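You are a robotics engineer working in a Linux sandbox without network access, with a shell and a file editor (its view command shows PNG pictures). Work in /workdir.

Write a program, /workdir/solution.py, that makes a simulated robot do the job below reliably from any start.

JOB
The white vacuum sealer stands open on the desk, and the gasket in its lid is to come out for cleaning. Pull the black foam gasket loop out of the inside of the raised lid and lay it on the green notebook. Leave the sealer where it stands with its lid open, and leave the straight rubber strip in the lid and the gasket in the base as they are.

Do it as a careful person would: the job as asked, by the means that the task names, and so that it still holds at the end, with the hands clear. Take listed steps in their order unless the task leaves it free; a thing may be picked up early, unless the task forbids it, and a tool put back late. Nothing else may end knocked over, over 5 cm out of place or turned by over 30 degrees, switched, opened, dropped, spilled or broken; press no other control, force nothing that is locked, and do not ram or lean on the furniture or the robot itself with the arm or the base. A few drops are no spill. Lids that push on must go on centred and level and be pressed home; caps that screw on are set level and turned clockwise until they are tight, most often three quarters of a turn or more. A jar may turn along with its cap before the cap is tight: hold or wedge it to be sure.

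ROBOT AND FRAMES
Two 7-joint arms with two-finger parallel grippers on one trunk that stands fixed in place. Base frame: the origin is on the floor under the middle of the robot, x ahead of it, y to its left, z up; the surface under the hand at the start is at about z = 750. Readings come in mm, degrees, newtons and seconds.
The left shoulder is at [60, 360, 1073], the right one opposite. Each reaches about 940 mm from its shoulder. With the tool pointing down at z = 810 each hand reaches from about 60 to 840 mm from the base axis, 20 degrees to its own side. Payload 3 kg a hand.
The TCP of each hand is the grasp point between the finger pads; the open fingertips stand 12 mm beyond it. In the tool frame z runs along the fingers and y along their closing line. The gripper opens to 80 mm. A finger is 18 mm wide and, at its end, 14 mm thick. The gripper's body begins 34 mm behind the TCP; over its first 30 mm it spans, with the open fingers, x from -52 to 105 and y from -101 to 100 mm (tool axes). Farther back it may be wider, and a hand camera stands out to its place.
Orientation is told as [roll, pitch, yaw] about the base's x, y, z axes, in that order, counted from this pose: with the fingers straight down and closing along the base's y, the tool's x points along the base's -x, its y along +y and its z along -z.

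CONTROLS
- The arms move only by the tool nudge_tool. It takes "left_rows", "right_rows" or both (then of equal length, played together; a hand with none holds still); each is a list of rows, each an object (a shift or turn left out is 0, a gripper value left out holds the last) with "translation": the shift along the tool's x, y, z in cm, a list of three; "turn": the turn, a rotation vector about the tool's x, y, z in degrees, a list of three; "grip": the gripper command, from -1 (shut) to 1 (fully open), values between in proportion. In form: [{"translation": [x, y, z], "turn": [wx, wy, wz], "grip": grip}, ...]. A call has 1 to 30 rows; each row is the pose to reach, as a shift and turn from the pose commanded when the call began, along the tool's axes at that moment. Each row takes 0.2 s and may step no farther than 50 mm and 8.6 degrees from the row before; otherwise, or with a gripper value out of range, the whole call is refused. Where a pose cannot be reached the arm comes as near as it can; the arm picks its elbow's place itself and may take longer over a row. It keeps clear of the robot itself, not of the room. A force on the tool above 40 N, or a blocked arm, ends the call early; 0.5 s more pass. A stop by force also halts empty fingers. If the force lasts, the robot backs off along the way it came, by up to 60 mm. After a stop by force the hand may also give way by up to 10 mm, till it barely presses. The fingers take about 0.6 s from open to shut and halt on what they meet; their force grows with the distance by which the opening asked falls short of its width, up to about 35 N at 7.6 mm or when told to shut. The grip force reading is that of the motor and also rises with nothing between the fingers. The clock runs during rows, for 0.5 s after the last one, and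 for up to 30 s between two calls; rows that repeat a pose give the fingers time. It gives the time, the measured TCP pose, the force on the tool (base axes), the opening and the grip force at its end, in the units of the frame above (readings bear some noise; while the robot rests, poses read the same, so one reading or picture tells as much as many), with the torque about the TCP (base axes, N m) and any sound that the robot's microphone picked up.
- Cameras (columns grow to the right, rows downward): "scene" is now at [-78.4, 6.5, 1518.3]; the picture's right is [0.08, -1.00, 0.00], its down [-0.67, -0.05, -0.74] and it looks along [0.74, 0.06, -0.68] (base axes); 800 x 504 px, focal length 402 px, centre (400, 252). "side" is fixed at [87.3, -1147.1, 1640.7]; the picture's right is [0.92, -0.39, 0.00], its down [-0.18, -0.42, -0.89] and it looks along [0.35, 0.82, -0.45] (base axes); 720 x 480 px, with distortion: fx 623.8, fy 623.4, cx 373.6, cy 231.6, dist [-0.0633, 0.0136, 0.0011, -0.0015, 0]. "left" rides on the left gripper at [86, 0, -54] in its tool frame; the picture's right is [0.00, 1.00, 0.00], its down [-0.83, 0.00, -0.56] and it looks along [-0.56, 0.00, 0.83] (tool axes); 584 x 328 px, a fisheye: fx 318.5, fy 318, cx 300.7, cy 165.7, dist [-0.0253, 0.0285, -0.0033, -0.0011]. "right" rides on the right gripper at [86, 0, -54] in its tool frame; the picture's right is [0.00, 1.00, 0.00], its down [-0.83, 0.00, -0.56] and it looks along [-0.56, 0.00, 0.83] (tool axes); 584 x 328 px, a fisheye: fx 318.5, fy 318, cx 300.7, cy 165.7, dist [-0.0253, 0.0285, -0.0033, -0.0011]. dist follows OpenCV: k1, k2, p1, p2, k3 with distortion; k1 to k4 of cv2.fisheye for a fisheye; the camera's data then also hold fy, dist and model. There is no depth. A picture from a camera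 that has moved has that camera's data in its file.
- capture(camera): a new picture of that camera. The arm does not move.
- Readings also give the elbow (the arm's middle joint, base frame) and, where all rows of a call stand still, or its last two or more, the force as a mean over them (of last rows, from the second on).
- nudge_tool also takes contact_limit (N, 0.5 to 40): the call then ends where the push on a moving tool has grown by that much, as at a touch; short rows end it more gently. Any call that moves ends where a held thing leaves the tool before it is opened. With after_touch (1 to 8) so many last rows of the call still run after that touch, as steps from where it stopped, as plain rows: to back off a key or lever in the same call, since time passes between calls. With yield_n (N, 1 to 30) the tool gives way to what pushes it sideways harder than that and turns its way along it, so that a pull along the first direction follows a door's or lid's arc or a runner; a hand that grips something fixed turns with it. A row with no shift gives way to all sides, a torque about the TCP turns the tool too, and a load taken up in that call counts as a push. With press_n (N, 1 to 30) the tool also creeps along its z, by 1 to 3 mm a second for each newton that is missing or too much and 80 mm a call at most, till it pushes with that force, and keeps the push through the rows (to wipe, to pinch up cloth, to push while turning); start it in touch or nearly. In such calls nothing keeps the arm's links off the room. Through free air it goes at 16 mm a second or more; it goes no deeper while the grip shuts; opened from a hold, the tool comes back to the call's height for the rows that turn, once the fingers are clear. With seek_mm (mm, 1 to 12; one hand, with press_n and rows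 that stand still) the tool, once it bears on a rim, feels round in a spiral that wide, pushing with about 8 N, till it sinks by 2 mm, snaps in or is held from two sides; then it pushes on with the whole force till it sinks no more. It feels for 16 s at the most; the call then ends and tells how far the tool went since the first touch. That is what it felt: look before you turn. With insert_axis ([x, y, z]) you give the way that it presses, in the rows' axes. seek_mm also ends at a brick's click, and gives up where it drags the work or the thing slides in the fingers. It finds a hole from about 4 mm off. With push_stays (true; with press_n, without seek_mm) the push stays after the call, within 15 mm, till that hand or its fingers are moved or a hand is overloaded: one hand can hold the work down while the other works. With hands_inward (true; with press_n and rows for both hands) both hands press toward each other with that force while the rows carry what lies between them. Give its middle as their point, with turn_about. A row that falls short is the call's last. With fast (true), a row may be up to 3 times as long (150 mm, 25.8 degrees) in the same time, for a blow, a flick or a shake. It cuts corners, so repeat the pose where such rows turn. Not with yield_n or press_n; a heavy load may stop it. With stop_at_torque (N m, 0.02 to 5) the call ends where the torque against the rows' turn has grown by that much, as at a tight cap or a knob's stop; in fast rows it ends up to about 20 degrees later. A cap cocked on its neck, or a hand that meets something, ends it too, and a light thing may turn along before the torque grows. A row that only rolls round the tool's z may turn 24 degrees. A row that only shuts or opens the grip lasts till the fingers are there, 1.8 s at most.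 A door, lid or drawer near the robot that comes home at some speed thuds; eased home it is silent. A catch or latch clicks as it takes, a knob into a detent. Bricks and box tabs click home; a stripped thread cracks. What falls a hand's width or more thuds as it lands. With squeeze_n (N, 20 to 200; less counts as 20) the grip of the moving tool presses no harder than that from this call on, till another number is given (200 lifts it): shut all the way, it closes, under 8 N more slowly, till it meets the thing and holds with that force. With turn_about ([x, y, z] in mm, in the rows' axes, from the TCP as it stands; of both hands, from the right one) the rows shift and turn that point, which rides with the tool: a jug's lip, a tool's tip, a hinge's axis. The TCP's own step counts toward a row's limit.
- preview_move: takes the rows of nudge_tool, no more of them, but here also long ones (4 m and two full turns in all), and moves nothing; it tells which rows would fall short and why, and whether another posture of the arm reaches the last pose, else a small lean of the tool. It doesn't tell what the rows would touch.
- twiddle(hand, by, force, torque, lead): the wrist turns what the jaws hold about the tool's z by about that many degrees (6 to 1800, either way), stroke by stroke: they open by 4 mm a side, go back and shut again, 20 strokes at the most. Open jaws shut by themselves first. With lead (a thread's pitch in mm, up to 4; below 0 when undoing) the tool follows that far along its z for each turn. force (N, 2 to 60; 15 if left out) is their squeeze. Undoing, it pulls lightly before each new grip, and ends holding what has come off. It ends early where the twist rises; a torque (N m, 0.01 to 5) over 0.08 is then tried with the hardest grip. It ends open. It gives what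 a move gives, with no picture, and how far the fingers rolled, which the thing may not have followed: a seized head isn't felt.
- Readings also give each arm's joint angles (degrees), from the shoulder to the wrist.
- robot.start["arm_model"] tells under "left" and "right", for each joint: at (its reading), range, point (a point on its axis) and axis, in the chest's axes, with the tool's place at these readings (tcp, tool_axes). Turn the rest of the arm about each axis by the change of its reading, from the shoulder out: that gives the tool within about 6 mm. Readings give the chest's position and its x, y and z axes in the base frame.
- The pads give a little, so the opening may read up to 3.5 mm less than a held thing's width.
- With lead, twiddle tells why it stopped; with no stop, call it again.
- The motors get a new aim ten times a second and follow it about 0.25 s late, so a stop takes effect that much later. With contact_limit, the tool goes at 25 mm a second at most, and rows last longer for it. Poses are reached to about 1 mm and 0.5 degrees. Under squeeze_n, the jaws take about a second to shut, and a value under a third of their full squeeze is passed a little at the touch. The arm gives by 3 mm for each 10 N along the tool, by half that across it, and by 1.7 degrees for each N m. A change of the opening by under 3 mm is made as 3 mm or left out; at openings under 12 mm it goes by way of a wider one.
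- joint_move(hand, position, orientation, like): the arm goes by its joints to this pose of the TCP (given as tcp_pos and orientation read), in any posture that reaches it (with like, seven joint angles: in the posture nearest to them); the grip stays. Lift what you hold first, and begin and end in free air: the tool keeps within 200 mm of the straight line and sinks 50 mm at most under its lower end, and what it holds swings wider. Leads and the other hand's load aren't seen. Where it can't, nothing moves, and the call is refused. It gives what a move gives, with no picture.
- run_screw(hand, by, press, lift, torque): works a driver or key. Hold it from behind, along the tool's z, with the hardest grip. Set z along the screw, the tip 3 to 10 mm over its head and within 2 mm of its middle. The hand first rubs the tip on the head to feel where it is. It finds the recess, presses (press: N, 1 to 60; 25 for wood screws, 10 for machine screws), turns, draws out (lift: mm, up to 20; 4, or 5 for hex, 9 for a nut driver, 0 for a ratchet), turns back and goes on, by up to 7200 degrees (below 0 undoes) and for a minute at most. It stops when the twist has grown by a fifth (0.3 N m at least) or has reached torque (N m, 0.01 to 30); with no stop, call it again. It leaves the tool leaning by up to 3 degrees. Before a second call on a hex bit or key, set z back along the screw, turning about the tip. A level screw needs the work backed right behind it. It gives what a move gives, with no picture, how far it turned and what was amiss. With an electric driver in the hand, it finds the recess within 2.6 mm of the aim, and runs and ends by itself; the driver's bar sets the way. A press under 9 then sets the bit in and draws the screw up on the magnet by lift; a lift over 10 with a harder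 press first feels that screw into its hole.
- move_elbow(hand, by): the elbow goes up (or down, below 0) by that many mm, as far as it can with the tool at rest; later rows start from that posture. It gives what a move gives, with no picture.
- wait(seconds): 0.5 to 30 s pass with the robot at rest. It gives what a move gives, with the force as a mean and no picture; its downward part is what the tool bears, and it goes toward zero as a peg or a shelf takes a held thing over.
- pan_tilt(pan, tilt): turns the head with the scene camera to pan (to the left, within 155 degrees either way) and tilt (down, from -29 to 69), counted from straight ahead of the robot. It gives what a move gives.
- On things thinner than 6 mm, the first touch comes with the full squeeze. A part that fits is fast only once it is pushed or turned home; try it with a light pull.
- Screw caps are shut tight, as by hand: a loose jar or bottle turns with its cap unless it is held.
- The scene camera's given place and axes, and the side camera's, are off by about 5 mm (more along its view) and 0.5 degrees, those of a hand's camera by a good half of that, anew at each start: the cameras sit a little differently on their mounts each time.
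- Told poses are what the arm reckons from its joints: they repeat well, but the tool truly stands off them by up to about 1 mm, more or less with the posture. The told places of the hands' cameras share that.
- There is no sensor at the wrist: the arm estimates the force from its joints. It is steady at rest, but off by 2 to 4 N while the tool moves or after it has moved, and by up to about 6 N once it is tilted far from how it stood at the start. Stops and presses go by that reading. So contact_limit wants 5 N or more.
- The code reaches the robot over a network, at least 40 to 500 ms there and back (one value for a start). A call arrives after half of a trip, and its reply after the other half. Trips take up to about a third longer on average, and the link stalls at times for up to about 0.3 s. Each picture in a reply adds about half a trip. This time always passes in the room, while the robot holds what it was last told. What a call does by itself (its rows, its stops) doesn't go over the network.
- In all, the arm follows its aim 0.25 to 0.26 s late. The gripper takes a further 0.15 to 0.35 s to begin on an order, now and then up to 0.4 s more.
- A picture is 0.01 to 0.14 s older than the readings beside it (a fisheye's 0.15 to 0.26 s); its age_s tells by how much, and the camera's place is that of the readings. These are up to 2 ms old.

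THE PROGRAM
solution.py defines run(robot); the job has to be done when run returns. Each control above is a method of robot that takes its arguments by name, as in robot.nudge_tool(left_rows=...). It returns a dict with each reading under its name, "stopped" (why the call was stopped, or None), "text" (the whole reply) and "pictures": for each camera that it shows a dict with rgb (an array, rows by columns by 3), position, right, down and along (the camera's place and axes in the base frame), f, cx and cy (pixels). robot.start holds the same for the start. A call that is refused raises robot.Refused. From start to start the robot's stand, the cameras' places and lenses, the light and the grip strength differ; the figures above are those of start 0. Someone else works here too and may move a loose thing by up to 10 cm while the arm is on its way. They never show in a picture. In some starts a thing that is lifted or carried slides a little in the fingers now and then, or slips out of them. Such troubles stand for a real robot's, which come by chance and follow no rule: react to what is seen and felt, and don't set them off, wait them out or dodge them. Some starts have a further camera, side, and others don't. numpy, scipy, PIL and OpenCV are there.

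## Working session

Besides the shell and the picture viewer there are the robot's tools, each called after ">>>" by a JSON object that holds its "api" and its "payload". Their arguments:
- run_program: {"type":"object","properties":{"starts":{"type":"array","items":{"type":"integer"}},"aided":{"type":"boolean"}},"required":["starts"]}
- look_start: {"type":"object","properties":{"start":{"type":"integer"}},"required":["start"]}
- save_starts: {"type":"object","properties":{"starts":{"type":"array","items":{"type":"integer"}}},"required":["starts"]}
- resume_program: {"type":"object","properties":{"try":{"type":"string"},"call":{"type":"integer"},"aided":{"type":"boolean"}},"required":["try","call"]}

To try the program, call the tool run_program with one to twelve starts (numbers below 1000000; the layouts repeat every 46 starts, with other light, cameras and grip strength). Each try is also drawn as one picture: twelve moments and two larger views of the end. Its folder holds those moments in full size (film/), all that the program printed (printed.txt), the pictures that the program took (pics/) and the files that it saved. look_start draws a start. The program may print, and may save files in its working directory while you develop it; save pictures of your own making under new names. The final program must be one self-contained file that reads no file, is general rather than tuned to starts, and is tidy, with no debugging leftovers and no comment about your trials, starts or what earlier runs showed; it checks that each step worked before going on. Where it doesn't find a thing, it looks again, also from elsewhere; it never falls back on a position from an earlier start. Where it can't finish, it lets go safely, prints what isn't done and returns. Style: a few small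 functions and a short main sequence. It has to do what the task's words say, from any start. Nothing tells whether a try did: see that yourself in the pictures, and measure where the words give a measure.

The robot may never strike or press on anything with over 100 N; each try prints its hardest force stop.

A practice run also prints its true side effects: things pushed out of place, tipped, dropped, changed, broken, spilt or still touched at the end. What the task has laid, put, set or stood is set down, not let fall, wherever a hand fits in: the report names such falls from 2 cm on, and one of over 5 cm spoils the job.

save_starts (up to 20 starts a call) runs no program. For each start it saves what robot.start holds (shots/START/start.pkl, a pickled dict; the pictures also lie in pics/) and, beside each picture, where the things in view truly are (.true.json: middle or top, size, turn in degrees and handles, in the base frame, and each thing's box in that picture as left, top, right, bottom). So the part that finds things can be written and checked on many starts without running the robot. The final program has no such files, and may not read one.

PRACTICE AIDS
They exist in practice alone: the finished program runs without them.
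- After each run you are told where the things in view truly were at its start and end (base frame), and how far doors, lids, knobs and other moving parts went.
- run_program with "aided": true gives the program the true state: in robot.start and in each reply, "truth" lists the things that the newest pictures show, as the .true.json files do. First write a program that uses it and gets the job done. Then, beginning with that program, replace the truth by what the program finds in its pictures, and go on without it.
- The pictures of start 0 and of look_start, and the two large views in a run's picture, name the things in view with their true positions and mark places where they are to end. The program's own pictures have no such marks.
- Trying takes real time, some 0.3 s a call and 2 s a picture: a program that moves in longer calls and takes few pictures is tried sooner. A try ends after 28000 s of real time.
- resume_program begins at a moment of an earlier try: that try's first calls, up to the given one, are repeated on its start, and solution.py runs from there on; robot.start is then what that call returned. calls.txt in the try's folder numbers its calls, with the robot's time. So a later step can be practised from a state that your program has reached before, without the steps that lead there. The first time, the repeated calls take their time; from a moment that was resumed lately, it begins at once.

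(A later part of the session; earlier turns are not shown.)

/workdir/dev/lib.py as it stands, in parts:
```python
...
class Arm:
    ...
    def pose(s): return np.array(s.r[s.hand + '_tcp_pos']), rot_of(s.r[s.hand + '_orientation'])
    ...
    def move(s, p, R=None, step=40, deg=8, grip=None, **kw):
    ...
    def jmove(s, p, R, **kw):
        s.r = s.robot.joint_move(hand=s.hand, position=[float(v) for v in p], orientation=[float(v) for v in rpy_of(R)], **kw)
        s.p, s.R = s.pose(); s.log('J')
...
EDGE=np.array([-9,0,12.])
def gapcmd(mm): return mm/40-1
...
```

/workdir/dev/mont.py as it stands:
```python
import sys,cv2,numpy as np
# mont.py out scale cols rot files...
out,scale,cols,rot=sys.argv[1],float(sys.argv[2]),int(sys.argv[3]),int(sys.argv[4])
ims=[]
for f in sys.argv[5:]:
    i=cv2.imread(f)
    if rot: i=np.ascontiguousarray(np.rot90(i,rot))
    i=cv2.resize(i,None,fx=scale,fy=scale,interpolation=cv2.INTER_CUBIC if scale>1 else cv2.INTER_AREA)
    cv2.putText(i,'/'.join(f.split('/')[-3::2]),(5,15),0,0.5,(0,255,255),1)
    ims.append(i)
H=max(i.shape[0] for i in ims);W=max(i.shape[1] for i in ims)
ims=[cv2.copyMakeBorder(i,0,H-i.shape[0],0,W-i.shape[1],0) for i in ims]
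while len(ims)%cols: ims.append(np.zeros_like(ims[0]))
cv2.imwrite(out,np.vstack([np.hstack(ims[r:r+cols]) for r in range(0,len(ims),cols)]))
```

>>> {"api": "resume_program", "payload": {"try": "runs/011_start0", "call": 10, "aided": true}}

```text
start 0: the program ran to its end; ended at 139 s after 89 calls; force stops 0; side effects: sealer is still touched; picture: runs/012_start0/film.png
truly, at the start (base frame, mm): sealer lid middle [763.0, 18.0, 815.0], turned to 93.0 degrees (shut 0.0, open 93.0); pink mouse top button middle [581.0, 367.0, 783.0], slid to -0.0 (shut 0.0, open 1.0); function one key middle [683.0, 355.0, 861.0], slid to -0.0 (shut 0.0, open 3.0); escape key middle [662.0, 387.0, 861.0], slid to -0.0 (shut 0.0, open 3.0); function two key middle [693.0, 339.0, 861.0], slid to -0.0 (shut 0.0, open 3.0); round mouse mat middle [568.0, 317.0, 751.0], turned -90.0 degrees; function three key middle [703.0, 323.0, 861.0], slid to -0.0 (shut 0.0, open 3.0); pink mouse middle [579.0, 355.0, 769.0], turned -8.0 degrees; one key middle [668.0, 368.0, 840.0], slid to -0.0 (shut 0.0, open 3.0); two key middle [678.0, 352.0, 840.0], slid to -0.0 (shut 0.0, open 3.0); function four key middle [713.0, 307.0, 861.0], slid to -0.0 (shut 0.0, open 3.0); grave key middle [658.0, 384.0, 840.0], slid to -0.0 (shut 0.0, open 3.0); three key middle [688.0, 336.0, 840.0], slid to -0.0 (shut 0.0, open 3.0); rubber sealing strip length middle [771.0, -108.0, 829.0], turned to -0.0 degrees (shut 0.0, open 50.0); four key middle [699.0, 320.0, 840.0], slid to -0.0 (shut 0.0, open 3.0); pink mouse left button middle [570.0, 389.0, 774.0], slid to -0.0 (shut 0.0, open 1.0)
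truly, at the end (base frame, mm): sealer lid middle [766.0, 17.0, 814.0], turned to 100.0 degrees (shut 0.0, open 93.0); rubber sealing strip length middle [776.0, -109.0, 829.0], turned to 0.1 degrees (shut 0.0, open 50.0); upper foam gasket middle [757.0, 16.0, 809.0], turned -82.0 degrees; lower foam gasket middle [725.0, 12.0, 781.0], turned -82.0 degrees; rubber sealing strip middle [759.0, 16.0, 829.0], turned -82.0 degrees; rubber sealing strip length middle [754.0, 58.0, 829.0], turned to -0.1 degrees (shut 0.0, open 50.0); vacuum sealer middle [721.0, 11.0, 768.0], turned -82.0 degrees; right release button middle [745.0, -166.0, 768.0], slid to -0.0 (shut 0.0, open 3.0); rubber sealing strip length middle [771.0, -67.0, 829.0], turned to -0.1 degrees (shut 0.0, open 50.0); rubber sealing strip length middle [765.0, -25.0, 829.0], turned to -0.1 degrees (shut 0.0, open 50.0); rubber sealing strip length middle [748.0, 99.0, 829.0], turned to -0.1 degrees (shut 0.0, open 50.0); leather key sleeve middle [834.0, -132.0, 754.0], turned -90.0 degrees; red screwdriver middle [809.0, -235.0, 757.0], turned -178.0 degrees; rubber sealing strip length middle [742.0, 141.0, 829.0], turned to 0.1 degrees (shut 0.0, open 50.0); keypad one key middle [835.0, 80.0, 785.0], slid to -0.0 (shut 0.0, open 3.0); controller left stick middle [889.0, -129.0, 797.0], turned to -0.0 degrees (shut 0.0, open 22.0)
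truly, parts that move: sealer lid turns from 0 (shut) to 93 (open) degrees: 93 at the start, 93 to 100 on the way, 100 at the end; pink mouse top button slides from 0 (shut) to 1 (open) mm: -0 at the start, -0 to -0 on the way, -0 at the end; function one key slides from 0 (shut) to 3 (open) mm: -0 at the start, -0 to -0 on the way, -0 at the end; escape key slides from 0 (shut) to 3 (open) mm: -0 at the start, -0 to -0 on the way, -0 at the end; function two key slides from 0 (shut) to 3 (open) mm: -0 at the start, -0 to -0 on the way, -0 at the end; function three key slides from 0 (shut) to 3 (open) mm: -0 at the start, -0 to -0 on the way, -0 at the end; one key slides from 0 (shut) to 3 (open) mm: -0 at the start, -0 to -0 on the way, -0 at the end; two key slides from 0 (shut) to 3 (open) mm: -0 at the start, -0 to -0 on the way, -0 at the end
] [48.1, -20.9, -24.1] F [-2.4, -0.4, -0.3] gap 9.9 0.0 q [32.0, 48.0, -17.1, 95.9, 114.7, 32.7, -63.3] stop None []
>> (45, 46, 0, -141.5, 19.5) edge [   1.3 -141.1   19.5] F [-5.9 -0.8  0.9] gap 9.9 lid 100.0 rot [-0.1  0.2  0.1]
>>       after edge [   1.3 -141.1   19.5] F [-5.9 -0.9  0.9] gap 10.3 lid 100.0 rot [-0.1  0.2  0.1]
 right t 109.8 [749.5, -127.5, 809.3] [48.1, -20.9, -24.1] F [1.2, -0.2, -1.2] gap 9.9 0.0 q [32.1, 47.1, -16.9, 97.2, 115.4, 32.7, -64.3] stop None []
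 right t 112.3 [747.5, -130.1, 808.5] [42.9, -31.4, -18.0] F [-0.4, -1.3, 1.3] gap 9.9 0.1 q [35.0, 47.2, -19.0, 97.6, 121.9, 29.6, -79.3] stop None []
 right t 113.5 [755.2, -128.9, 806.6] [43.0, -31.2, -18.0] F [-0.8, -1.5, 0.4] gap 9.9 0.1 q [34.6, 48.5, -18.9, 95.7, 120.7, 29.5, -77.8] stop None []
>> (35, 42, 6, -142.5, 20.5) edge [   6.  -142.6   19.6] F [-5.2 -0.3 -2.1] gap 9.9 lid 100.0 rot [0.2 0.4 0. ]
>>       after edge [   6.  -142.6   19.6] F [-5.  -0.2 -2.2] gap 9.9 lid 100.0 rot [0.2 0.4 0. ]
 right t 119.1 [753.7, -129.3, 807.4] [43.0, -31.3, -18.1] F [-0.9, -1.9, -1.7] gap 9.9 0.0 q [34.6, 48.2, -18.8, 96.0, 121.0, 29.5, -78.2] stop None []
 right t 121.7 [747.3, -127.8, 809.7] [37.2, -26.4, -25.2] F [0.3, -1.4, -1.3] gap 9.9 0.0 q [36.8, 48.1, -17.3, 94.8, 114.9, 17.3, -62.7] stop None []
 right t 122.9 [755.4, -126.7, 808.8] [37.2, -26.4, -25.2] F [-0.8, 0.5, -0.8] gap 9.9 0.1 q [36.4, 49.3, -17.2, 93.1, 113.1, 17.3, -60.9] stop None []
>> (35, 42, -6, -142.5, 20.5) edge [   3.3 -142.6   19.8] F [-6.4 -0.8 -1.7] gap 9.9 lid 100.0 rot [-0.1  0.1 -0. ]
>>       after edge [   3.3 -142.6   19.9] F [-6.3 -1.  -1.6] gap 9.9 lid 100.0 rot [-0.2  0.1 -0.1]
 right t 128.5 [752.2, -126.8, 809.6] [37.2, -26.5, -25.2] F [0.2, 0.6, -1.0] gap 9.9 0.1 q [36.5, 48.8, -17.1, 93.8, 113.9, 17.2, -61.9] stop None []
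 right t 131.0 [746.8, -128.7, 809.2] [29.8, -33.3, -14.1] F [0.6, -1.5, -1.1] gap 9.9 0.1 q [39.2, 48.9, -19.5, 94.7, 114.6, 16.2, -72.5] stop None []
 right t 132.3 [754.8, -127.7, 808.5] [29.9, -33.2, -14.3] F [-2.4, -0.1, -0.7] gap 9.9 0.1 q [38.6, 50.0, -19.3, 93.0, 112.7, 16.1, -70.4] stop None []
>> (25, 42, 0, -142.5, 20.5) edge [   4.4 -142.    20.1] F [-3.  -2.2 -3.8] gap 10.3 lid 100.0 rot [ 0.  -0.1  0.2]
>>       after edge [   4.5 -142.1   20.2] F [-3.5 -2.1 -4.7] gap 10.3 lid 100.0 rot [ 0.1 -0.1  0.2]
 right t 137.9 [752.0, -127.6, 809.4] [30.0, -33.3, -14.3] F [0.6, -2.4, -0.5] gap 9.9 0.1 q [38.8, 49.5, -19.3, 93.6, 113.6, 16.0, -71.4] stop None []
```

```bash
cd /workdir && grep '>>' runs/012_start0/printed.txt | grep -v after| cut -c1-200; ls runs/012_start0/pics/*_right.png | tail -12 | xargs python -c "
import sys,cv2,numpy as np
sys.path.insert(0,'dev'); from cam import gam
ims=[cv2.resize(gam(cv2.imread(f)[::-1,::-1][0:130,190:400],0.6),None,fx=2.8,fy=2.8,interpolation=cv2.INTER_CUBIC) for f in sys.argv[1:]]
cv2.imwrite('/tmp/v/a.png',np.vstack([np.hstack(ims[i:i+3]) for i in range(0,12,3)]))"
```

```text
>> (35, 42, 0, -139.5, 22.5) edge [   1.7 -138.9   22.4] F [-6.4 -1.6 -0.5] gap 0.0 lid 100.0 rot [ 0.2  0.3 -0.2]
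>> (35, 42, 0, -142.5, 20.5) edge [   5.1 -142.1   19.6] F [-6.1 -1.1 -1.9] gap 9.9 lid 100.0 rot [ 0.2  0.  -0.1]
>> (35, 42, 0, -141.5, 21.0) edge [   2.4 -142.    21.5] F [-6.1 -1.5 -1.9] gap 10.3 lid 100.0 rot [ 0.2  0.  -0.1]
>> (35, 42, 0, -141.5, 19.5) edge [   6.2 -141.6   19.2] F [-5.7 -0.9 -0.8] gap 9.9 lid 100.0 rot [-0.5 -0.   0.4]
>> (35, 42, 0, -140.5, 20) edge [   4.  -141.1   19.7] F [-4.8 -0.5 -2.1] gap 9.9 lid 100.0 rot [ 0.1 -0.  -0.1]
>> (35, 42, 0, -143.5, 20) edge [   4.5 -143.5   19.5] F [-4.8 -0.6 -3.7] gap 9.9 lid 100.0 rot [ 0.  -0.   0.4]
>> (45, 42, 0, -142.5, 20.5) edge [   1.6 -142.4   20.6] F [-6.5 -0.6 -0.7] gap 10.3 lid 100.0 rot [-0.2 -0.2  0. ]
>> (45, 42, 0, -141.5, 20.5) edge [   2.3 -141.7   19.8] F [-5.7 -0.3 -1. ] gap 9.9 lid 100.0 rot [ 0.1 -0.1  0.2]
>> (45, 46, 0, -141.5, 19.5) edge [   1.3 -141.1   19.5] F [-5.9 -0.8  0.9] gap 9.9 lid 100.0 rot [-0.1  0.2  0.1]
>> (35, 42, 6, -142.5, 20.5) edge [   6.  -142.6   19.6] F [-5.2 -0.3 -2.1] gap 9.9 lid 100.0 rot [0.2 0.4 0. ]
>> (35, 42, -6, -142.5, 20.5) edge [   3.3 -142.6   19.8] F [-6.4 -0.8 -1.7] gap 9.9 lid 100.0 rot [-0.1  0.1 -0. ]
>> (25, 42, 0, -142.5, 20.5) edge [   4.4 -142.    20.1] F [-3.  -2.2 -3.8] gap 10.3 lid 100.0 rot [ 0.  -0.1  0.2]
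```

View /tmp/v/a.png

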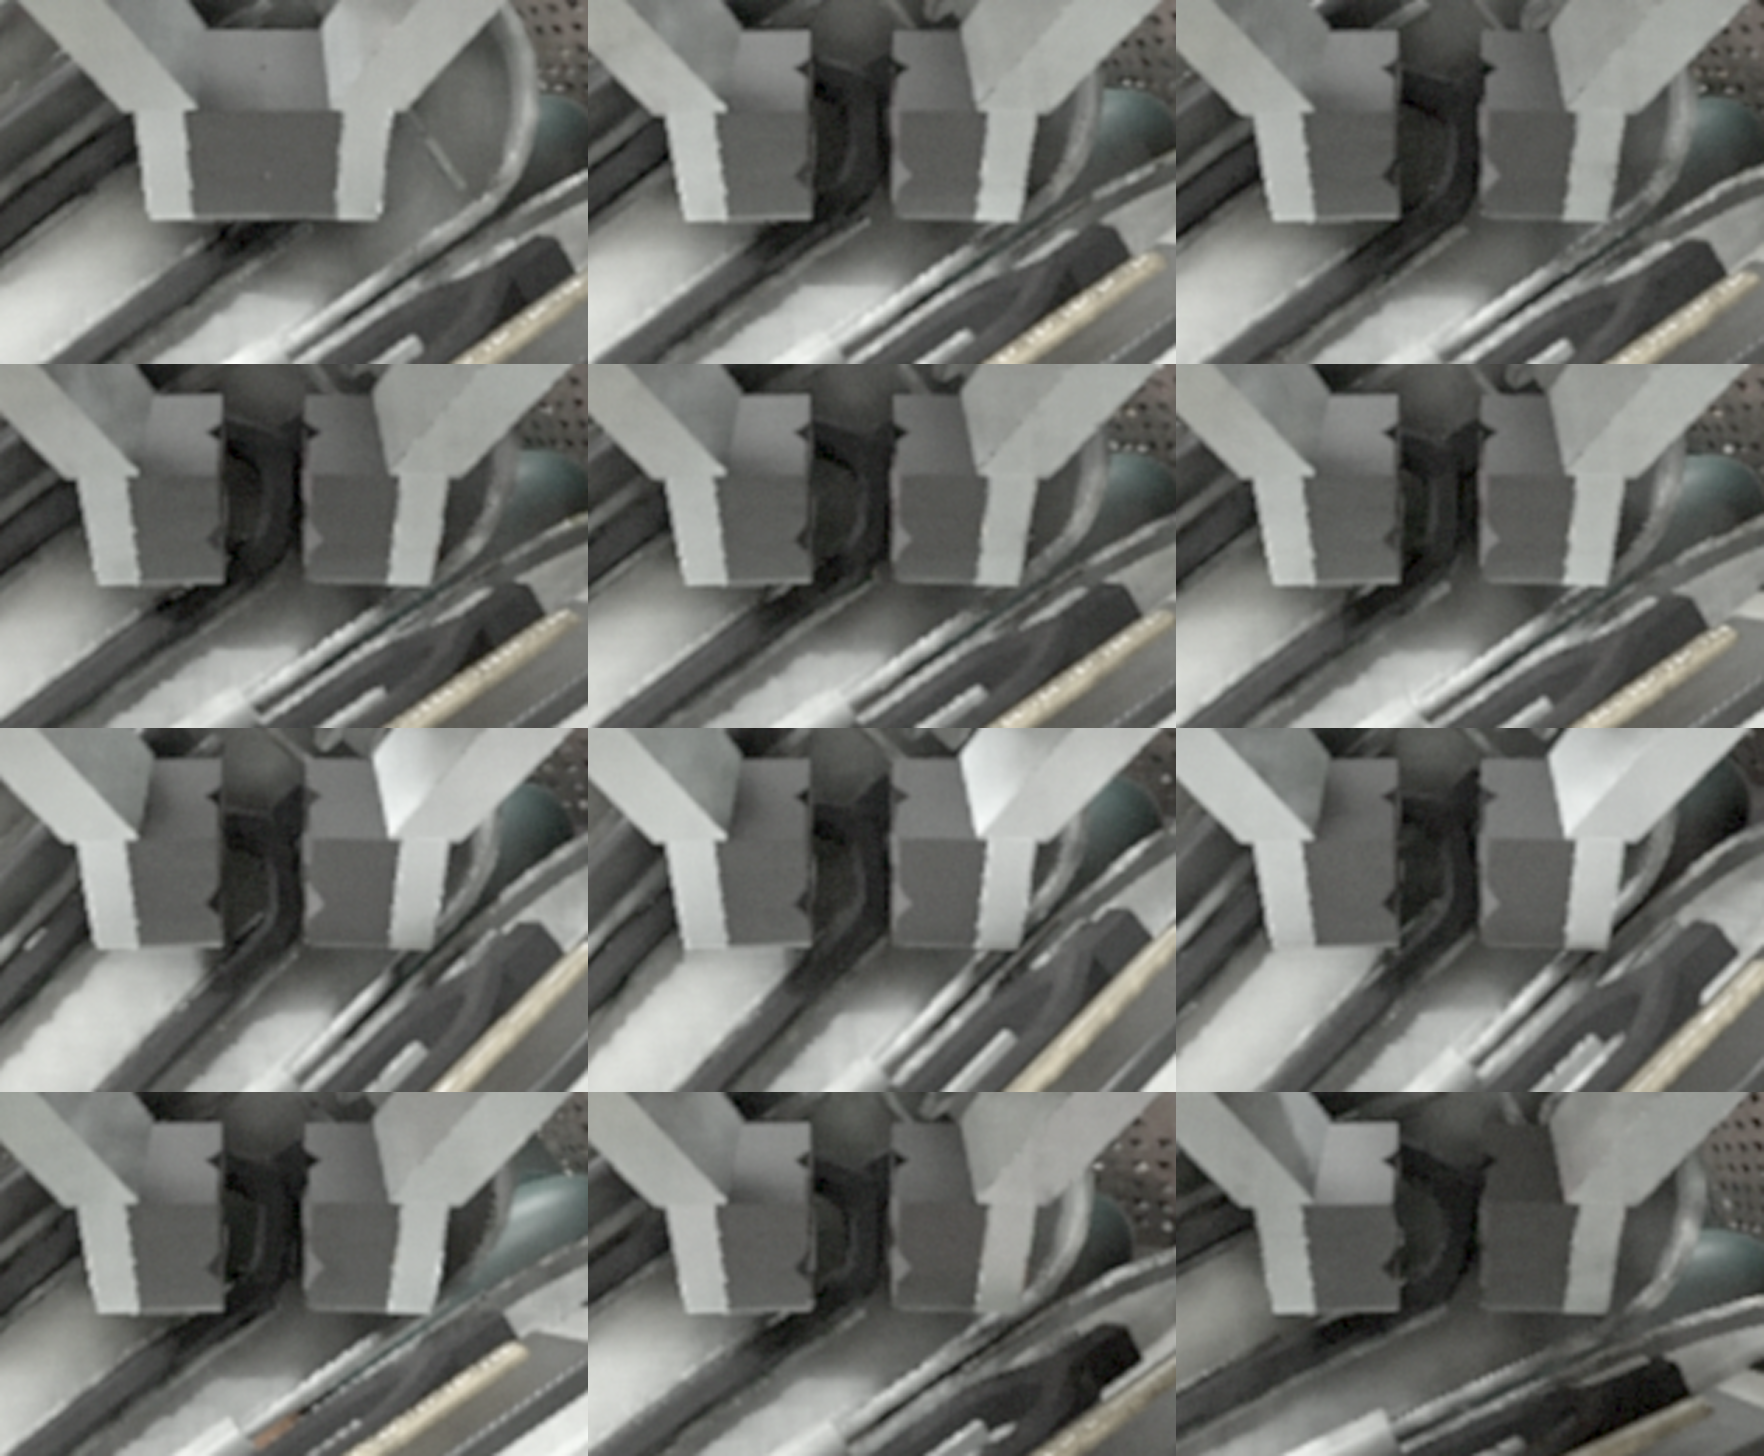

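```bash
cd /workdir && cat >> dev/lib.py <<'EOF'
def lidframe(deg):
    t = np.radians(deg - 90); return np.array([N * np.cos(t) - W * np.sin(t), U, W * np.cos(t) + N * np.sin(t)]).T
def graspL(al, be, ga=0):
    a, b = np.radians([al, be]); y = np.array([0, np.cos(a), np.sin(a)]); t = np.array([0, -np.sin(a), np.cos(a)])
    z = np.array([np.cos(b), 0, 0]) - t * np.sin(b)
    return Rot.from_rotvec(t * ga, degrees=True).as_matrix() @ np.array([np.cross(y, z), y, z]).T
def holdR(phi, lam=0):
    f = np.radians(phi); z = np.sin(f) * N - np.cos(f) * W; y = np.cos(f) * N + np.sin(f) * W
    return np.array([U, y, z]).T @ Rot.from_euler('y', -lam, degrees=True).as_matrix()
EOF
cat > dev/e8.py <<'EOF'
def run(robot):
    o = np.array([749, 16, 784.])
    A = Arm(robot, 'right'); F = lidframe(100)
    A.log = lambda tag='': None
    def at(R, n, u=-142.5, w=20.5): return o + F @ np.array([n, u, w]) - R @ EDGE
    def edge():
        p, Rm = A.pose(); return np.round(F.T @ (p + Rm @ EDGE - o), 1)
    def go(p, R, **kw):
        A.p, A.R = A.pose(); A.move(p, R, **kw)
    R = F @ graspL(35, 42)
    A.jmove(at(R, -90, w=90), R, like=[35, 50, -25, 95, 125, 28, -75])
    go(at(R, -40, w=25), R, grip=gapcmd(9))
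    def look():
        R = F @ graspL(35, 42)
        go(at(R, -25, -142.5 - 14, 19 + 20), R); A.r = robot.wait(seconds=0.5); robot.capture(camera='right'); print('look', edge(), A.r['right_finger_gap'])
    def probe(al, be, ga, u, w):
        R = F @ graspL(al, be, ga)
        go(at(R, -8, u, w + 2), R); e = []
        for k in range(2):
            go(at(R, -3, u, w), R); e.append(edge() - [-3, u, w])
        A.r = robot.nudge_tool(right_rows=[dict(translation=[0, 0, 0])] * 8, press_n=6, insert_axis=(R.T @ F[:, 0]).tolist())
        print('>>', (al, be, ga, u, w), 'edge', edge(), 'F', np.round(F.T @ np.array(A.r['right_ft_force']), 1), 'gap', A.r['right_finger_gap'], 'err', np.round(e, 1).tolist())
        A.p, A.R = A.pose(); A.move(A.p - 12 * F[:, 0])
    for al, be, ga in ((35, 42, 0), (28, 42, 0)):
        for w in (20.5, 19, 17.5, 16):
            look()
            for u in (-139.5, -141, -142.5, -144, -145.5): probe(al, be, ga, u, w)
    look()
EOF
cat dev/lib.py dev/e8.py > solution.py
```

```text
(no output)
```

>>> {"api": "resume_program", "payload": {"try": "runs/011_start0", "call": 10, "aided": true}}

```text
start 0: the program ran to its end; ended at 309 s after 229 calls; force stops 0; side effects: sealer is still touched; picture: runs/013_start0/film.png
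truly, at the start (base frame, mm): sealer lid middle [763.0, 18.0, 815.0], turned to 93.0 degrees (shut 0.0, open 93.0); pink mouse top button middle [581.0, 367.0, 783.0], slid to -0.0 (shut 0.0, open 1.0); function one key middle [683.0, 355.0, 861.0], slid to -0.0 (shut 0.0, open 3.0); escape key middle [662.0, 387.0, 861.0], slid to -0.0 (shut 0.0, open 3.0); function two key middle [693.0, 339.0, 861.0], slid to -0.0 (shut 0.0, open 3.0); round mouse mat middle [568.0, 317.0, 751.0], turned -90.0 degrees; function three key middle [703.0, 323.0, 861.0], slid to -0.0 (shut 0.0, open 3.0); pink mouse middle [579.0, 355.0, 769.0], turned -8.0 degrees; one key middle [668.0, 368.0, 840.0], slid to -0.0 (shut 0.0, open 3.0); two key middle [678.0, 352.0, 840.0], slid to -0.0 (shut 0.0, open 3.0); function four key middle [713.0, 307.0, 861.0], slid to -0.0 (shut 0.0, open 3.0); grave key middle [658.0, 384.0, 840.0], slid to -0.0 (shut 0.0, open 3.0); three key middle [688.0, 336.0, 840.0], slid to -0.0 (shut 0.0, open 3.0); rubber sealing strip length middle [771.0, -108.0, 829.0], turned to -0.0 degrees (shut 0.0, open 50.0); four key middle [699.0, 320.0, 840.0], slid to -0.0 (shut 0.0, open 3.0); pink mouse left button middle [570.0, 389.0, 774.0], slid to -0.0 (shut 0.0, open 1.0)
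truly, at the end (base frame, mm): sealer lid middle [767.0, 17.0, 814.0], turned to 100.0 degrees (shut 0.0, open 93.0); upper foam gasket middle [758.0, 16.0, 809.0], turned -82.0 degrees; lower foam gasket middle [726.0, 12.0, 781.0], turned -82.0 degrees; rubber sealing strip middle [760.0, 16.0, 829.0], turned -82.0 degrees; rubber sealing strip length middle [777.0, -109.0, 829.0], turned to 0.1 degrees (shut 0.0, open 50.0); rubber sealing strip length middle [754.0, 57.0, 829.0], turned to -0.1 degrees (shut 0.0, open 50.0); vacuum sealer middle [722.0, 11.0, 768.0], turned -82.0 degrees; rubber sealing strip length middle [766.0, -26.0, 829.0], turned to -0.1 degrees (shut 0.0, open 50.0); right release button middle [745.0, -167.0, 768.0], slid to -0.0 (shut 0.0, open 3.0); rubber sealing strip length middle [771.0, -67.0, 829.0], turned to 0.0 degrees (shut 0.0, open 50.0); rubber sealing strip length middle [749.0, 99.0, 829.0], turned to 0.0 degrees (shut 0.0, open 50.0); red screwdriver middle [809.0, -235.0, 757.0], turned -178.0 degrees; rubber sealing strip length middle [743.0, 141.0, 829.0], turned to 0.1 degrees (shut 0.0, open 50.0); leather key sleeve middle [834.0, -132.0, 754.0], turned -90.0 degrees; keypad eight key middle [852.0, 69.0, 822.0], slid to -0.0 (shut 0.0, open 3.0); keypad three key middle [855.0, 48.0, 785.0], slid to -0.0 (shut 0.0, open 3.0)
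truly, parts that move: sealer lid turns from 0 (shut) to 93 (open) degrees: 93 at the start, 93 to 100 on the way, 100 at the end; pink mouse top button slides from 0 (shut) to 1 (open) mm: -0 at the start, -0 to -0 on the way, -0 at the end; function one key slides from 0 (shut) to 3 (open) mm: -0 at the start, -0 to -0 on the way, -0 at the end; escape key slides from 0 (shut) to 3 (open) mm: -0 at the start, -0 to -0 on the way, -0 at the end; function two key slides from 0 (shut) to 3 (open) mm: -0 at the start, -0 to -0 on the way, -0 at the end; function three key slides from 0 (shut) to 3 (open) mm: -0 at the start, -0 to -0 on the way, -0 at the end; one key slides from 0 (shut) to 3 (open) mm: -0 at the start, -0 to -0 on the way, -0 at the end; two key slides from 0 (shut) to 3 (open) mm: -0 at the start, -0 to -0 on the way, -0 at the end
2, -0.5]]
>> (28, 42, 0, -141, 20.5) edge [   2.1 -140.6   19.9] F [-6.3 -2.  -0.2] gap 9.9 err [[-0.1, 0.0, 0.3], [0.5, 0.0, 0.1]]
>> (28, 42, 0, -142.5, 20.5) edge [   2.8 -142.3   20.8] F [-0.6 -0.1 -1.4] gap 9.9 err [[-0.9, -0.2, -0.3], [0.3, -0.1, 0.6]]
>> (28, 42, 0, -144, 20.5) edge [   5.  -144.    19.8] F [-0.7 -1.1 -0.5] gap 9.9 err [[-0.4, 0.1, -0.2], [0.0, -0.1, 0.2]]
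>> (28, 42, 0, -145.5, 20.5) edge [   5.5 -145.7   19.6] F [-4.3 -0.5 -3.4] gap 9.9 err [[-0.2, 0.1, 0.1], [0.0, -0.1, -0.2]]
look [ -24.7 -156.7   39.3] 9.9
>> (28, 42, 0, -139.5, 19) edge [   1.7 -139.1   18.2] F [-4.6 -2.   0.2] gap 9.9 err [[0.5, -0.6, 0.3], [0.2, 0.5, -0.3]]
>> (28, 42, 0, -141, 19) edge [   5.5 -141.7   19.3] F [-3.  -1.3 -0.5] gap 9.9 err [[-1.2, 0.3, -0.7], [0.3, -0.7, 0.0]]
>> (28, 42, 0, -142.5, 19) edge [   5.9 -142.9   19.2] F [-0.6 -1.1 -0.3] gap 9.9 err [[-0.1, -0.2, 0.0], [-0.1, 0.0, 0.2]]
>> (28, 42, 0, -144, 19) edge [   5.7 -144.3   18.5] F [-1.6 -0.7 -1.1] gap 9.9 err [[-0.4, 1.1, 0.0], [0.5, 0.4, -0.6]]
>> (28, 42, 0, -145.5, 19) edge [   2.9 -145.7   18.6] F [-0.9 -0.7 -1.3] gap 9.9 err [[-0.4, 0.8, 0.2], [0.0, -0.6, 0.6]]
look [ -25.3 -156.5   39.1] 9.9
>> (28, 42, 0, -139.5, 17.5) edge [   1.4 -139.8   17.1] F [-1.7  0.1  0.3] gap 9.9 err [[0.7, -0.8, -0.3], [-0.7, -0.4, -0.3]]
>> (28, 42, 0, -141, 17.5) edge [   2.4 -141.4   16.4] F [-1.1 -1.1  0.5] gap 9.9 err [[-0.5, -0.3, 0.7], [-0.2, -0.4, -0.1]]
>> (28, 42, 0, -142.5, 17.5) edge [   5.4 -142.6   17.7] F [-2.7 -0.2  2.2] gap 9.9 err [[-0.6, 1.2, 0.3], [0.7, -0.3, -0.1]]
>> (28, 42, 0, -144, 17.5) edge [   5.5 -144.6   18.1] F [-3.  -0.2 -0. ] gap 9.9 err [[-0.2, 0.8, -0.4], [-0.7, -0.8, -0.1]]
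>> (28, 42, 0, -145.5, 17.5) edge [   6.1 -145.7   17.7] F [-3.8 -0.4 -1.1] gap 9.9 err [[0.0, -0.8, 0.1], [-0.4, -0.4, 0.4]]
look [ -25.5 -156.6   39.5] 9.9
>> (28, 42, 0, -139.5, 16) edge [   2.2 -139.4   15.9] F [-0.9 -0.4 -1.5] gap 9.9 err [[0.1, -0.1, 0.7], [0.0, -0.3, -0.3]]
>> (28, 42, 0, -141, 16) edge [   4.4 -141.    16. ] F [-5.4 -0.9 -1.3] gap 9.9 err [[-0.4, -0.4, -0.1], [0.2, 0.5, -0.3]]
>> (28, 42, 0, -142.5, 16) edge [   2.2 -142.9   15.4] F [-0.6 -0.1 -0.8] gap 9.9 err [[-0.1, 0.3, 0.3], [-0.3, 0.3, -0.3]]
>> (28, 42, 0, -144, 16) edge [   3.3 -143.9   15.7] F [-3.7 -1.   1.2] gap 9.9 err [[-0.3, -0.3, 0.5], [0.8, -0.2, -0.1]]
>> (28, 42, 0, -145.5, 16) edge [   3.8 -146.    16.3] F [-2.5 -0.9 -0.1] gap 9.9 err [[0.0, 0.0, 0.3], [-0.3, -0.3, -0.2]]
look [ -25.1 -156.2   39.4] 9.9
```

```bash
cd /workdir && grep -e '>>' -e look runs/013_start0/printed.txt | cut -c1-200 | head -26
```

```text
look [ -25.5 -156.6   39. ] 9.9
>> (35, 42, 0, -139.5, 20.5) edge [   0.7 -139.6   20.4] F [-5.  -1.9 -2.3] gap 9.9 err [[-0.2, -0.2, -1.0], [-0.1, -0.3, 0.5]]
>> (35, 42, 0, -141, 20.5) edge [   1.6 -140.5   19.9] F [-1.4 -2.9 -2.1] gap 9.9 err [[-0.5, -0.8, 0.2], [0.2, 0.1, -0.3]]
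>> (35, 42, 0, -142.5, 20.5) edge [   4.3 -142.5   20. ] F [-3.7 -2.5 -3.1] gap 9.9 err [[-0.2, 0.3, 0.5], [0.0, -0.2, -0.4]]
>> (35, 42, 0, -144, 20.5) edge [   3.  -144.4   20.6] F [-3.7 -1.5 -3.8] gap 9.9 err [[-0.4, 0.0, 0.1], [-0.3, 0.1, 0.4]]
>> (35, 42, 0, -145.5, 20.5) edge [   2.7 -145.    20.3] F [-2.6 -0.8 -1.3] gap 9.9 err [[0.2, -0.1, -0.1], [0.6, -0.1, -0.4]]
look [ -24.9 -156.4   39. ] 9.9
>> (35, 42, 0, -139.5, 19) edge [   4.7 -139.9   18.9] F [-1.7 -0.5 -1.1] gap 9.9 err [[0.3, 0.1, 0.8], [0.0, 0.1, 0.1]]
>> (35, 42, 0, -141, 19) edge [   5.9 -140.6   18.4] F [-4.   1.4 -3.7] gap 9.9 err [[0.0, -0.3, 0.6], [-0.2, 0.1, -0.3]]
>> (35, 42, 0, -142.5, 19) edge [   5.5 -142.7   18.9] F [-3.9 -1.9 -2.7] gap 9.9 err [[0.1, 0.3, -0.5], [-0.4, 0.3, 0.0]]
>> (35, 42, 0, -144, 19) edge [   1.7 -143.7   19.8] F [-2.  -0.9 -2.1] gap 9.9 err [[-0.5, -0.5, -0.5], [0.1, 0.7, 0.5]]
>> (35, 42, 0, -145.5, 19) edge [   2.5 -144.6   19.5] F [-2.3 -1.6 -1.5] gap 9.9 err [[0.3, -0.5, -0.6], [0.5, 1.0, 1.0]]
look [ -24.4 -156.7   38.5] 9.9
>> (35, 42, 0, -139.5, 17.5) edge [   6.7 -140.1   17.5] F [-3.8 -1.4 -0.3] gap 9.9 err [[-0.1, 0.3, -0.6], [0.3, -0.1, -0.2]]
>> (35, 42, 0, -141, 17.5) edge [   2.7 -141.    17. ] F [-1.1  1.7 -1.6] gap 9.9 err [[-0.5, -0.5, -0.7], [0.1, 0.7, 0.0]]
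>> (35, 42, 0, -142.5, 17.5) edge [   2.3 -142.5   16.9] F [-1.6 -1.  -0.4] gap 9.9 err [[-0.7, -0.2, -0.3], [0.4, 0.1, 0.0]]
>> (35, 42, 0, -144, 17.5) edge [   5.4 -144.1   18. ] F [-1.7 -0.9 -0.5] gap 9.9 err [[0.4, -0.3, -0.1], [-0.6, -0.5, 0.2]]
>> (35, 42, 0, -145.5, 17.5) edge [   3.2 -145.8   17.8] F [-1.2 -1.5 -1.3] gap 9.9 err [[0.1, 0.2, -0.8], [-0.1, -0.7, 0.3]]
look [ -25.1 -156.6   38.5] 9.9
>> (35, 42, 0, -139.5, 16) edge [   4.  -139.1   16.4] F [-2.6 -1.6  2.1] gap 9.9 err [[-0.3, -0.1, -0.1], [-0.1, 0.3, -0.1]]
>> (35, 42, 0, -141, 16) edge [   3.2 -141.7   15.5] F [-5.3 -1.2  0.1] gap 9.9 err [[0.1, 0.4, 0.2], [-0.7, 0.1, 0.0]]
>> (35, 42, 0, -142.5, 16) edge [   3.8 -142.6   15.8] F [-4.6  0.7  0.2] gap 9.5 err [[0.1, 0.4, 0.5], [-0.3, -0.2, -0.2]]
>> (35, 42, 0, -144, 16) edge [   2.9 -144.1   15.8] F [-1.  -1.4 -0.8] gap 9.9 err [[0.5, 0.4, 0.3], [0.2, -0.4, -0.3]]
>> (35, 42, 0, -145.5, 16) edge [   3.9 -145.2   15.9] F [-6.1 -2.7  1.1] gap 9.9 err [[0.2, 0.1, 0.2], [0.4, -0.4, -0.1]]
look [ -24.7 -156.5   38.4] 9.9
>> (28, 42, 0, -139.5, 20.5) edge [   2.8 -140.    19.7] F [-6.5 -0.8 -1.1] gap 9.9 err [[-0.7, 0.1, 0.1], [0.1, -0.2, -0.5]]
```

```bash
cd /workdir && python - <<'EOF'
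s=open('dev/e8.py').read()
a=s.index("    def probe"); 
s=s[:a]+'''    def probe(al, be, ga, u, w):
        R = F @ graspL(al, be, ga)
        go(at(R, -6, u, w), R)
        go(at(R, 7.2, u, w), R, step=2, contact_limit=9)
        print('>>', (al, be, ga, u, w), 'edge', edge(), 'F', np.round(F.T @ np.array(A.r['right_ft_force']), 1), 'gap', A.r['right_finger_gap'], A.r['stopped'])
        A.p, A.R = A.pose(); A.move(A.p - 12 * F[:, 0])
    for al, be, ga in ((33, 42, 0),):
        for w in (21, 19.5, 18, 16.5):
            look()
            for u in (-139, -140.5, -142, -143.5, -145, -146.5): probe(al, be, ga, u, w)
    look()
'''
open('dev/e9.py','w').write(s)
EOF
cat dev/lib.py dev/e9.py > solution.py
```

```text
(no output)
```

>>> {"api": "resume_program", "payload": {"try": "runs/011_start0", "call": 10, "aided": true}}

```text
start 0: the program ran to its end; ended at 142 s after 89 calls; force stops 0; side effects: sealer is still touched; picture: runs/014_start0/film.png
truly, at the start (base frame, mm): sealer lid middle [763.0, 18.0, 815.0], turned to 93.0 degrees (shut 0.0, open 93.0); pink mouse top button middle [581.0, 367.0, 783.0], slid to -0.0 (shut 0.0, open 1.0); function one key middle [683.0, 355.0, 861.0], slid to -0.0 (shut 0.0, open 3.0); escape key middle [662.0, 387.0, 861.0], slid to -0.0 (shut 0.0, open 3.0); function two key middle [693.0, 339.0, 861.0], slid to -0.0 (shut 0.0, open 3.0); round mouse mat middle [568.0, 317.0, 751.0], turned -90.0 degrees; function three key middle [703.0, 323.0, 861.0], slid to -0.0 (shut 0.0, open 3.0); pink mouse middle [579.0, 355.0, 769.0], turned -8.0 degrees; one key middle [668.0, 368.0, 840.0], slid to -0.0 (shut 0.0, open 3.0); two key middle [678.0, 352.0, 840.0], slid to -0.0 (shut 0.0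, open 3.0); function four key middle [713.0, 307.0, 861.0], slid to -0.0 (shut 0.0, open 3.0); grave key middle [658.0, 384.0, 840.0], slid to -0.0 (shut 0.0, open 3.0); three key middle [688.0, 336.0, 840.0], slid to -0.0 (shut 0.0, open 3.0); rubber sealing strip length middle [771.0, -108.0, 829.0], turned to -0.0 degrees (shut 0.0, open 50.0); four key middle [699.0, 320.0, 840.0], slid to -0.0 (shut 0.0, open 3.0); pink mouse left button middle [570.0, 389.0, 774.0], slid to -0.0 (shut 0.0, open 1.0)
truly, at the end (base frame, mm): sealer lid middle [767.0, 18.0, 814.0], turned to 100.0 degrees (shut 0.0, open 93.0); lower foam gasket middle [726.0, 12.0, 781.0], turned -82.0 degrees; rubber sealing strip middle [760.0, 16.0, 829.0], turned -82.0 degrees; upper foam gasket middle [751.0, 20.0, 791.0], turned -81.0 degrees; rubber sealing strip length middle [754.0, 58.0, 829.0], turned to -0.1 degrees (shut 0.0, open 50.0); rubber sealing strip length middle [778.0, -108.0, 829.0], turned to 0.1 degrees (shut 0.0, open 50.0); vacuum sealer middle [722.0, 11.0, 768.0], turned -82.0 degrees; rubber sealing strip length middle [766.0, -25.0, 829.0], turned to -0.1 degrees (shut 0.0, open 50.0); right release button middle [747.0, -166.0, 768.0], slid to -0.0 (shut 0.0, open 3.0); rubber sealing strip length middle [772.0, -67.0, 829.0], turned to -0.1 degrees (shut 0.0, open 50.0); rubber sealing strip length middle [748.0, 100.0, 829.0], turned to -0.1 degrees (shut 0.0, open 50.0); red screwdriver middle [809.0, -235.0, 757.0], turned -178.0 degrees; rubber sealing strip length middle [742.0, 141.0, 829.0], turned to 0.1 degrees (shut 0.0, open 50.0); leather key sleeve middle [834.0, -132.0, 754.0], turned -90.0 degrees; keypad eight key middle [852.0, 69.0, 822.0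], slid to -0.0 (shut 0.0, open 3.0); keypad three key middle [855.0, 48.0, 785.0], slid to -0.0 (shut 0.0, open 3.0)
truly, parts that move: sealer lid turns from 0 (shut) to 93 (open) degrees: 93 at the start, 93 to 100 on the way, 100 at the end; pink mouse top button slides from 0 (shut) to 1 (open) mm: -0 at the start, -0 to -0 on the way, -0 at the end; function one key slides from 0 (shut) to 3 (open) mm: -0 at the start, -0 to -0 on the way, -0 at the end; escape key slides from 0 (shut) to 3 (open) mm: -0 at the start, -0 to -0 on the way, -0 at the end; function two key slides from 0 (shut) to 3 (open) mm: -0 at the start, -0 to -0 on the way, -0 at the end; function three key slides from 0 (shut) to 3 (open) mm: -0 at the start, -0 to -0 on the way, -0 at the end; one key slides from 0 (shut) to 3 (open) mm: -0 at the start, -0 to -0 on the way, -0 at the end; two key slides from 0 (shut) to 3 (open) mm: -0 at the start, -0 to -0 on the way, -0 at the end
: the force on the tool changed by as much as was asked; the commanded pose now lies on the row's line, as far along as the tool got
>> (33, 42, 0, -143.5, 18) edge [   5.6 -143.8   19.2] F [-8.4 -0.1  0.6] gap 9.9 None
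>> (33, 42, 0, -145, 18) edge [   4.7 -145.6   17.7] F [-7.4 -1.6  1.3] gap 9.9 None
>> (33, 42, 0, -146.5, 18) edge [   5.6 -146.4   18.1] F [-7.1  0.2 -0.6] gap 9.9 None
look [ -24.9 -156.2   38.5] 9.9
>> (33, 42, 0, -139, 16.5) edge [   4.7 -138.3   18.2] F [-8.  -0.5  1.2] gap 9.9 None
>> (33, 42, 0, -140.5, 16.5) edge [   5.1 -140.8   17.5] F [-6.2 -3.2  0.2] gap 9.9 None
time_s: 125.4
left_tcp_pos: [717.0, 21.2, 822.4]
left_orientation: [46.8, -0.1, -82.4]
left_ft_force: [-3.9, 2.7, 20.6]
left_still pressing with: 20
left_moment: [-0.01, 0.33, -0.17]
left_finger_gap: 58.1
left_gripper_force: 0.2
left_joint angles: [25.2, 45.9, 3.3, 94.1, -93.4, 26.5, 27.8]
left_elbow: [315.0, 234.7, 1234.1]
right_tcp_pos: [761.1, -127.1, 804.7]
right_orientation: [38.5, -30.0, -20.3]
right_ft_force: [-3.1, -2.7, 2.5]
right_moment: [0.17, 0.52, -0.03]
right_finger_gap: 9.9
right_gripper_force: 0.6
right_joint angles: [34.6, 49.9, -16.9, 92.4, 116.9, 21.3, -71.2]
right_elbow: [3
>> (33, 42, 0, -142, 16.5) edge [   4.5 -142.7   18.1] F [-3.8 -2.3  1.9] gap 9.9 stopped in row 7 (right hand): the force on the tool changed by as much as was asked; the commanded pose now lies on the row's line, as far along as the tool got
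>> (33, 42, 0, -143.5, 16.5) edge [   4.8 -143.5   17. ] F [-8.  -0.7  0.5] gap 9.9 None
time_s: 134.3
left_tcp_pos: [717.0, 21.1, 822.5]
left_orientation: [46.8, -0.2, -82.4]
left_ft_force: [-3.7, 1.7, 21.1]
left_still pressing with: 20
left_moment: [0.1, 0.39, -0.12]
left_finger_gap: 57.8
left_gripper_force: 0.0
left_joint angles: [25.2, 45.9, 3.3, 94.1, -93.4, 26.5, 27.8]
left_elbow: [315.0, 234.7, 1234.1]
right_tcp_pos: [760.5, -129.7, 804.4]
right_orientation: [38.2, -30.3, -20.1]
right_ft_force: [-2.9, -2.5, -1.3]
right_moment: [0.4, 0.12, -0.21]
right_finger_gap: 9.9
right_gripper_force: 0.0
right_joint angles: [34.4, 49.8, -16.8, 92.6, 117.2, 21.1, -72.0]
right_elbow: [315
>> (33, 42, 0, -145, 16.5) edge [   3.7 -145.2   17.7] F [-2.9 -2.1 -1.8] gap 9.9 stopped in row 7 (right hand): the force on the tool changed by as much as was asked; the commanded pose now lies on the row's line, as far along as the tool got
>> (33, 42, 0, -146.5, 16.5) edge [   5.3 -146.7   16.4] F [-8.2 -1.3  1.7] gap 9.9 None
look [ -25.7 -156.7   39.5] 9.9
```

```bash
cd /workdir && grep -e '>>' -e look runs/014_start0/printed.txt | cut -c1-200
```

```text
look [ -25.5 -156.6   39. ] 9.9
>> (33, 42, 0, -139, 21) edge [   1.9 -138.8   19.7] F [-0.4 -0.6 -0.3] gap 9.9 stopped in row 7 (right hand): the force on the tool changed by as much as was asked; the commanded pose now lies on the
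>> (33, 42, 0, -140.5, 21) edge [   5.6 -140.6   21. ] F [-4.6  0.1 -0.6] gap 9.9 None
>> (33, 42, 0, -142, 21) edge [   6.2 -141.6   20.2] F [-3.8 -1.9 -3.1] gap 9.9 None
>> (33, 42, 0, -143.5, 21) edge [   6.1 -143.8   20.1] F [-3.  -3.2 -3. ] gap 9.5 None
>> (33, 42, 0, -145, 21) edge [   6.2 -144.9   20.1] F [-6.  -1.7 -2.2] gap 9.5 None
>> (33, 42, 0, -146.5, 21) edge [   5.6 -146.2   20. ] F [-5.5 -1.4 -1.6] gap 9.9 None
look [ -25.4 -155.7   39.3] 9.9
>> (33, 42, 0, -139, 19.5) edge [   7.4 -139.3   19. ] F [-3.  -1.8 -0.6] gap 9.5 None
>> (33, 42, 0, -140.5, 19.5) edge [   7.  -140.1   19.1] F [-2.2 -1.6 -0.3] gap 9.9 None
>> (33, 42, 0, -142, 19.5) edge [   4.3 -142.2   19.6] F [-3.2 -0.4  1.3] gap 9.9 stopped in row 7 (right hand): the force on the tool changed by as much as was asked; the commanded pose now lies on t
>> (33, 42, 0, -143.5, 19.5) edge [   6.2 -143.9   19.7] F [-5.9  0.2  1.4] gap 9.9 None
>> (33, 42, 0, -145, 19.5) edge [   6.2 -145.8   20. ] F [-4.9 -0.9 -2. ] gap 9.9 None
>> (33, 42, 0, -146.5, 19.5) edge [   5.4 -146.4   19.9] F [-2.2 -1.2 -0.4] gap 9.9 None
look [ -24.2 -156.6   39.3] 9.9
>> (33, 42, 0, -139, 18) edge [   1.5 -139.    18.7] F [-3.4  0.4 -0.2] gap 9.9 stopped in row 7 (right hand): the force on the tool changed by as much as was asked; the commanded pose now lies on the
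>> (33, 42, 0, -140.5, 18) edge [   3.2 -140.8   19. ] F [-5.3 -2.8 -0.2] gap 9.9 stopped in row 7 (right hand): the force on the tool changed by as much as was asked; the commanded pose now lies on t
>> (33, 42, 0, -142, 18) edge [   4.1 -143.6   19.1] F [-3.2 -1.7  0.8] gap 9.9 stopped in row 7 (right hand): the force on the tool changed by as much as was asked; the commanded pose now lies on the
>> (33, 42, 0, -143.5, 18) edge [   5.6 -143.8   19.2] F [-8.4 -0.1  0.6] gap 9.9 None
>> (33, 42, 0, -145, 18) edge [   4.7 -145.6   17.7] F [-7.4 -1.6  1.3] gap 9.9 None
>> (33, 42, 0, -146.5, 18) edge [   5.6 -146.4   18.1] F [-7.1  0.2 -0.6] gap 9.9 None
look [ -24.9 -156.2   38.5] 9.9
>> (33, 42, 0, -139, 16.5) edge [   4.7 -138.3   18.2] F [-8.  -0.5  1.2] gap 9.9 None
>> (33, 42, 0, -140.5, 16.5) edge [   5.1 -140.8   17.5] F [-6.2 -3.2  0.2] gap 9.9 None
>> (33, 42, 0, -142, 16.5) edge [   4.5 -142.7   18.1] F [-3.8 -2.3  1.9] gap 9.9 stopped in row 7 (right hand): the force on the tool changed by as much as was asked; the commanded pose now lies on t
>> (33, 42, 0, -143.5, 16.5) edge [   4.8 -143.5   17. ] F [-8.  -0.7  0.5] gap 9.9 None
>> (33, 42, 0, -145, 16.5) edge [   3.7 -145.2   17.7] F [-2.9 -2.1 -1.8] gap 9.9 stopped in row 7 (right hand): the force on the tool changed by as much as was asked; the commanded pose now lies on t
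>> (33, 42, 0, -146.5, 16.5) edge [   5.3 -146.7   16.4] F [-8.2 -1.3  1.7] gap 9.9 None
look [ -25.7 -156.7   39.5] 9.9
```

```bash
cd /workdir && python dev/mont.py /tmp/v/a.png 1.4 2 2 $(ls runs/014_start0/pics/*_right.png | tail -5) $(ls runs/013_start0/pics/*_right.png | tail -1)
```

```text
(no output)
```

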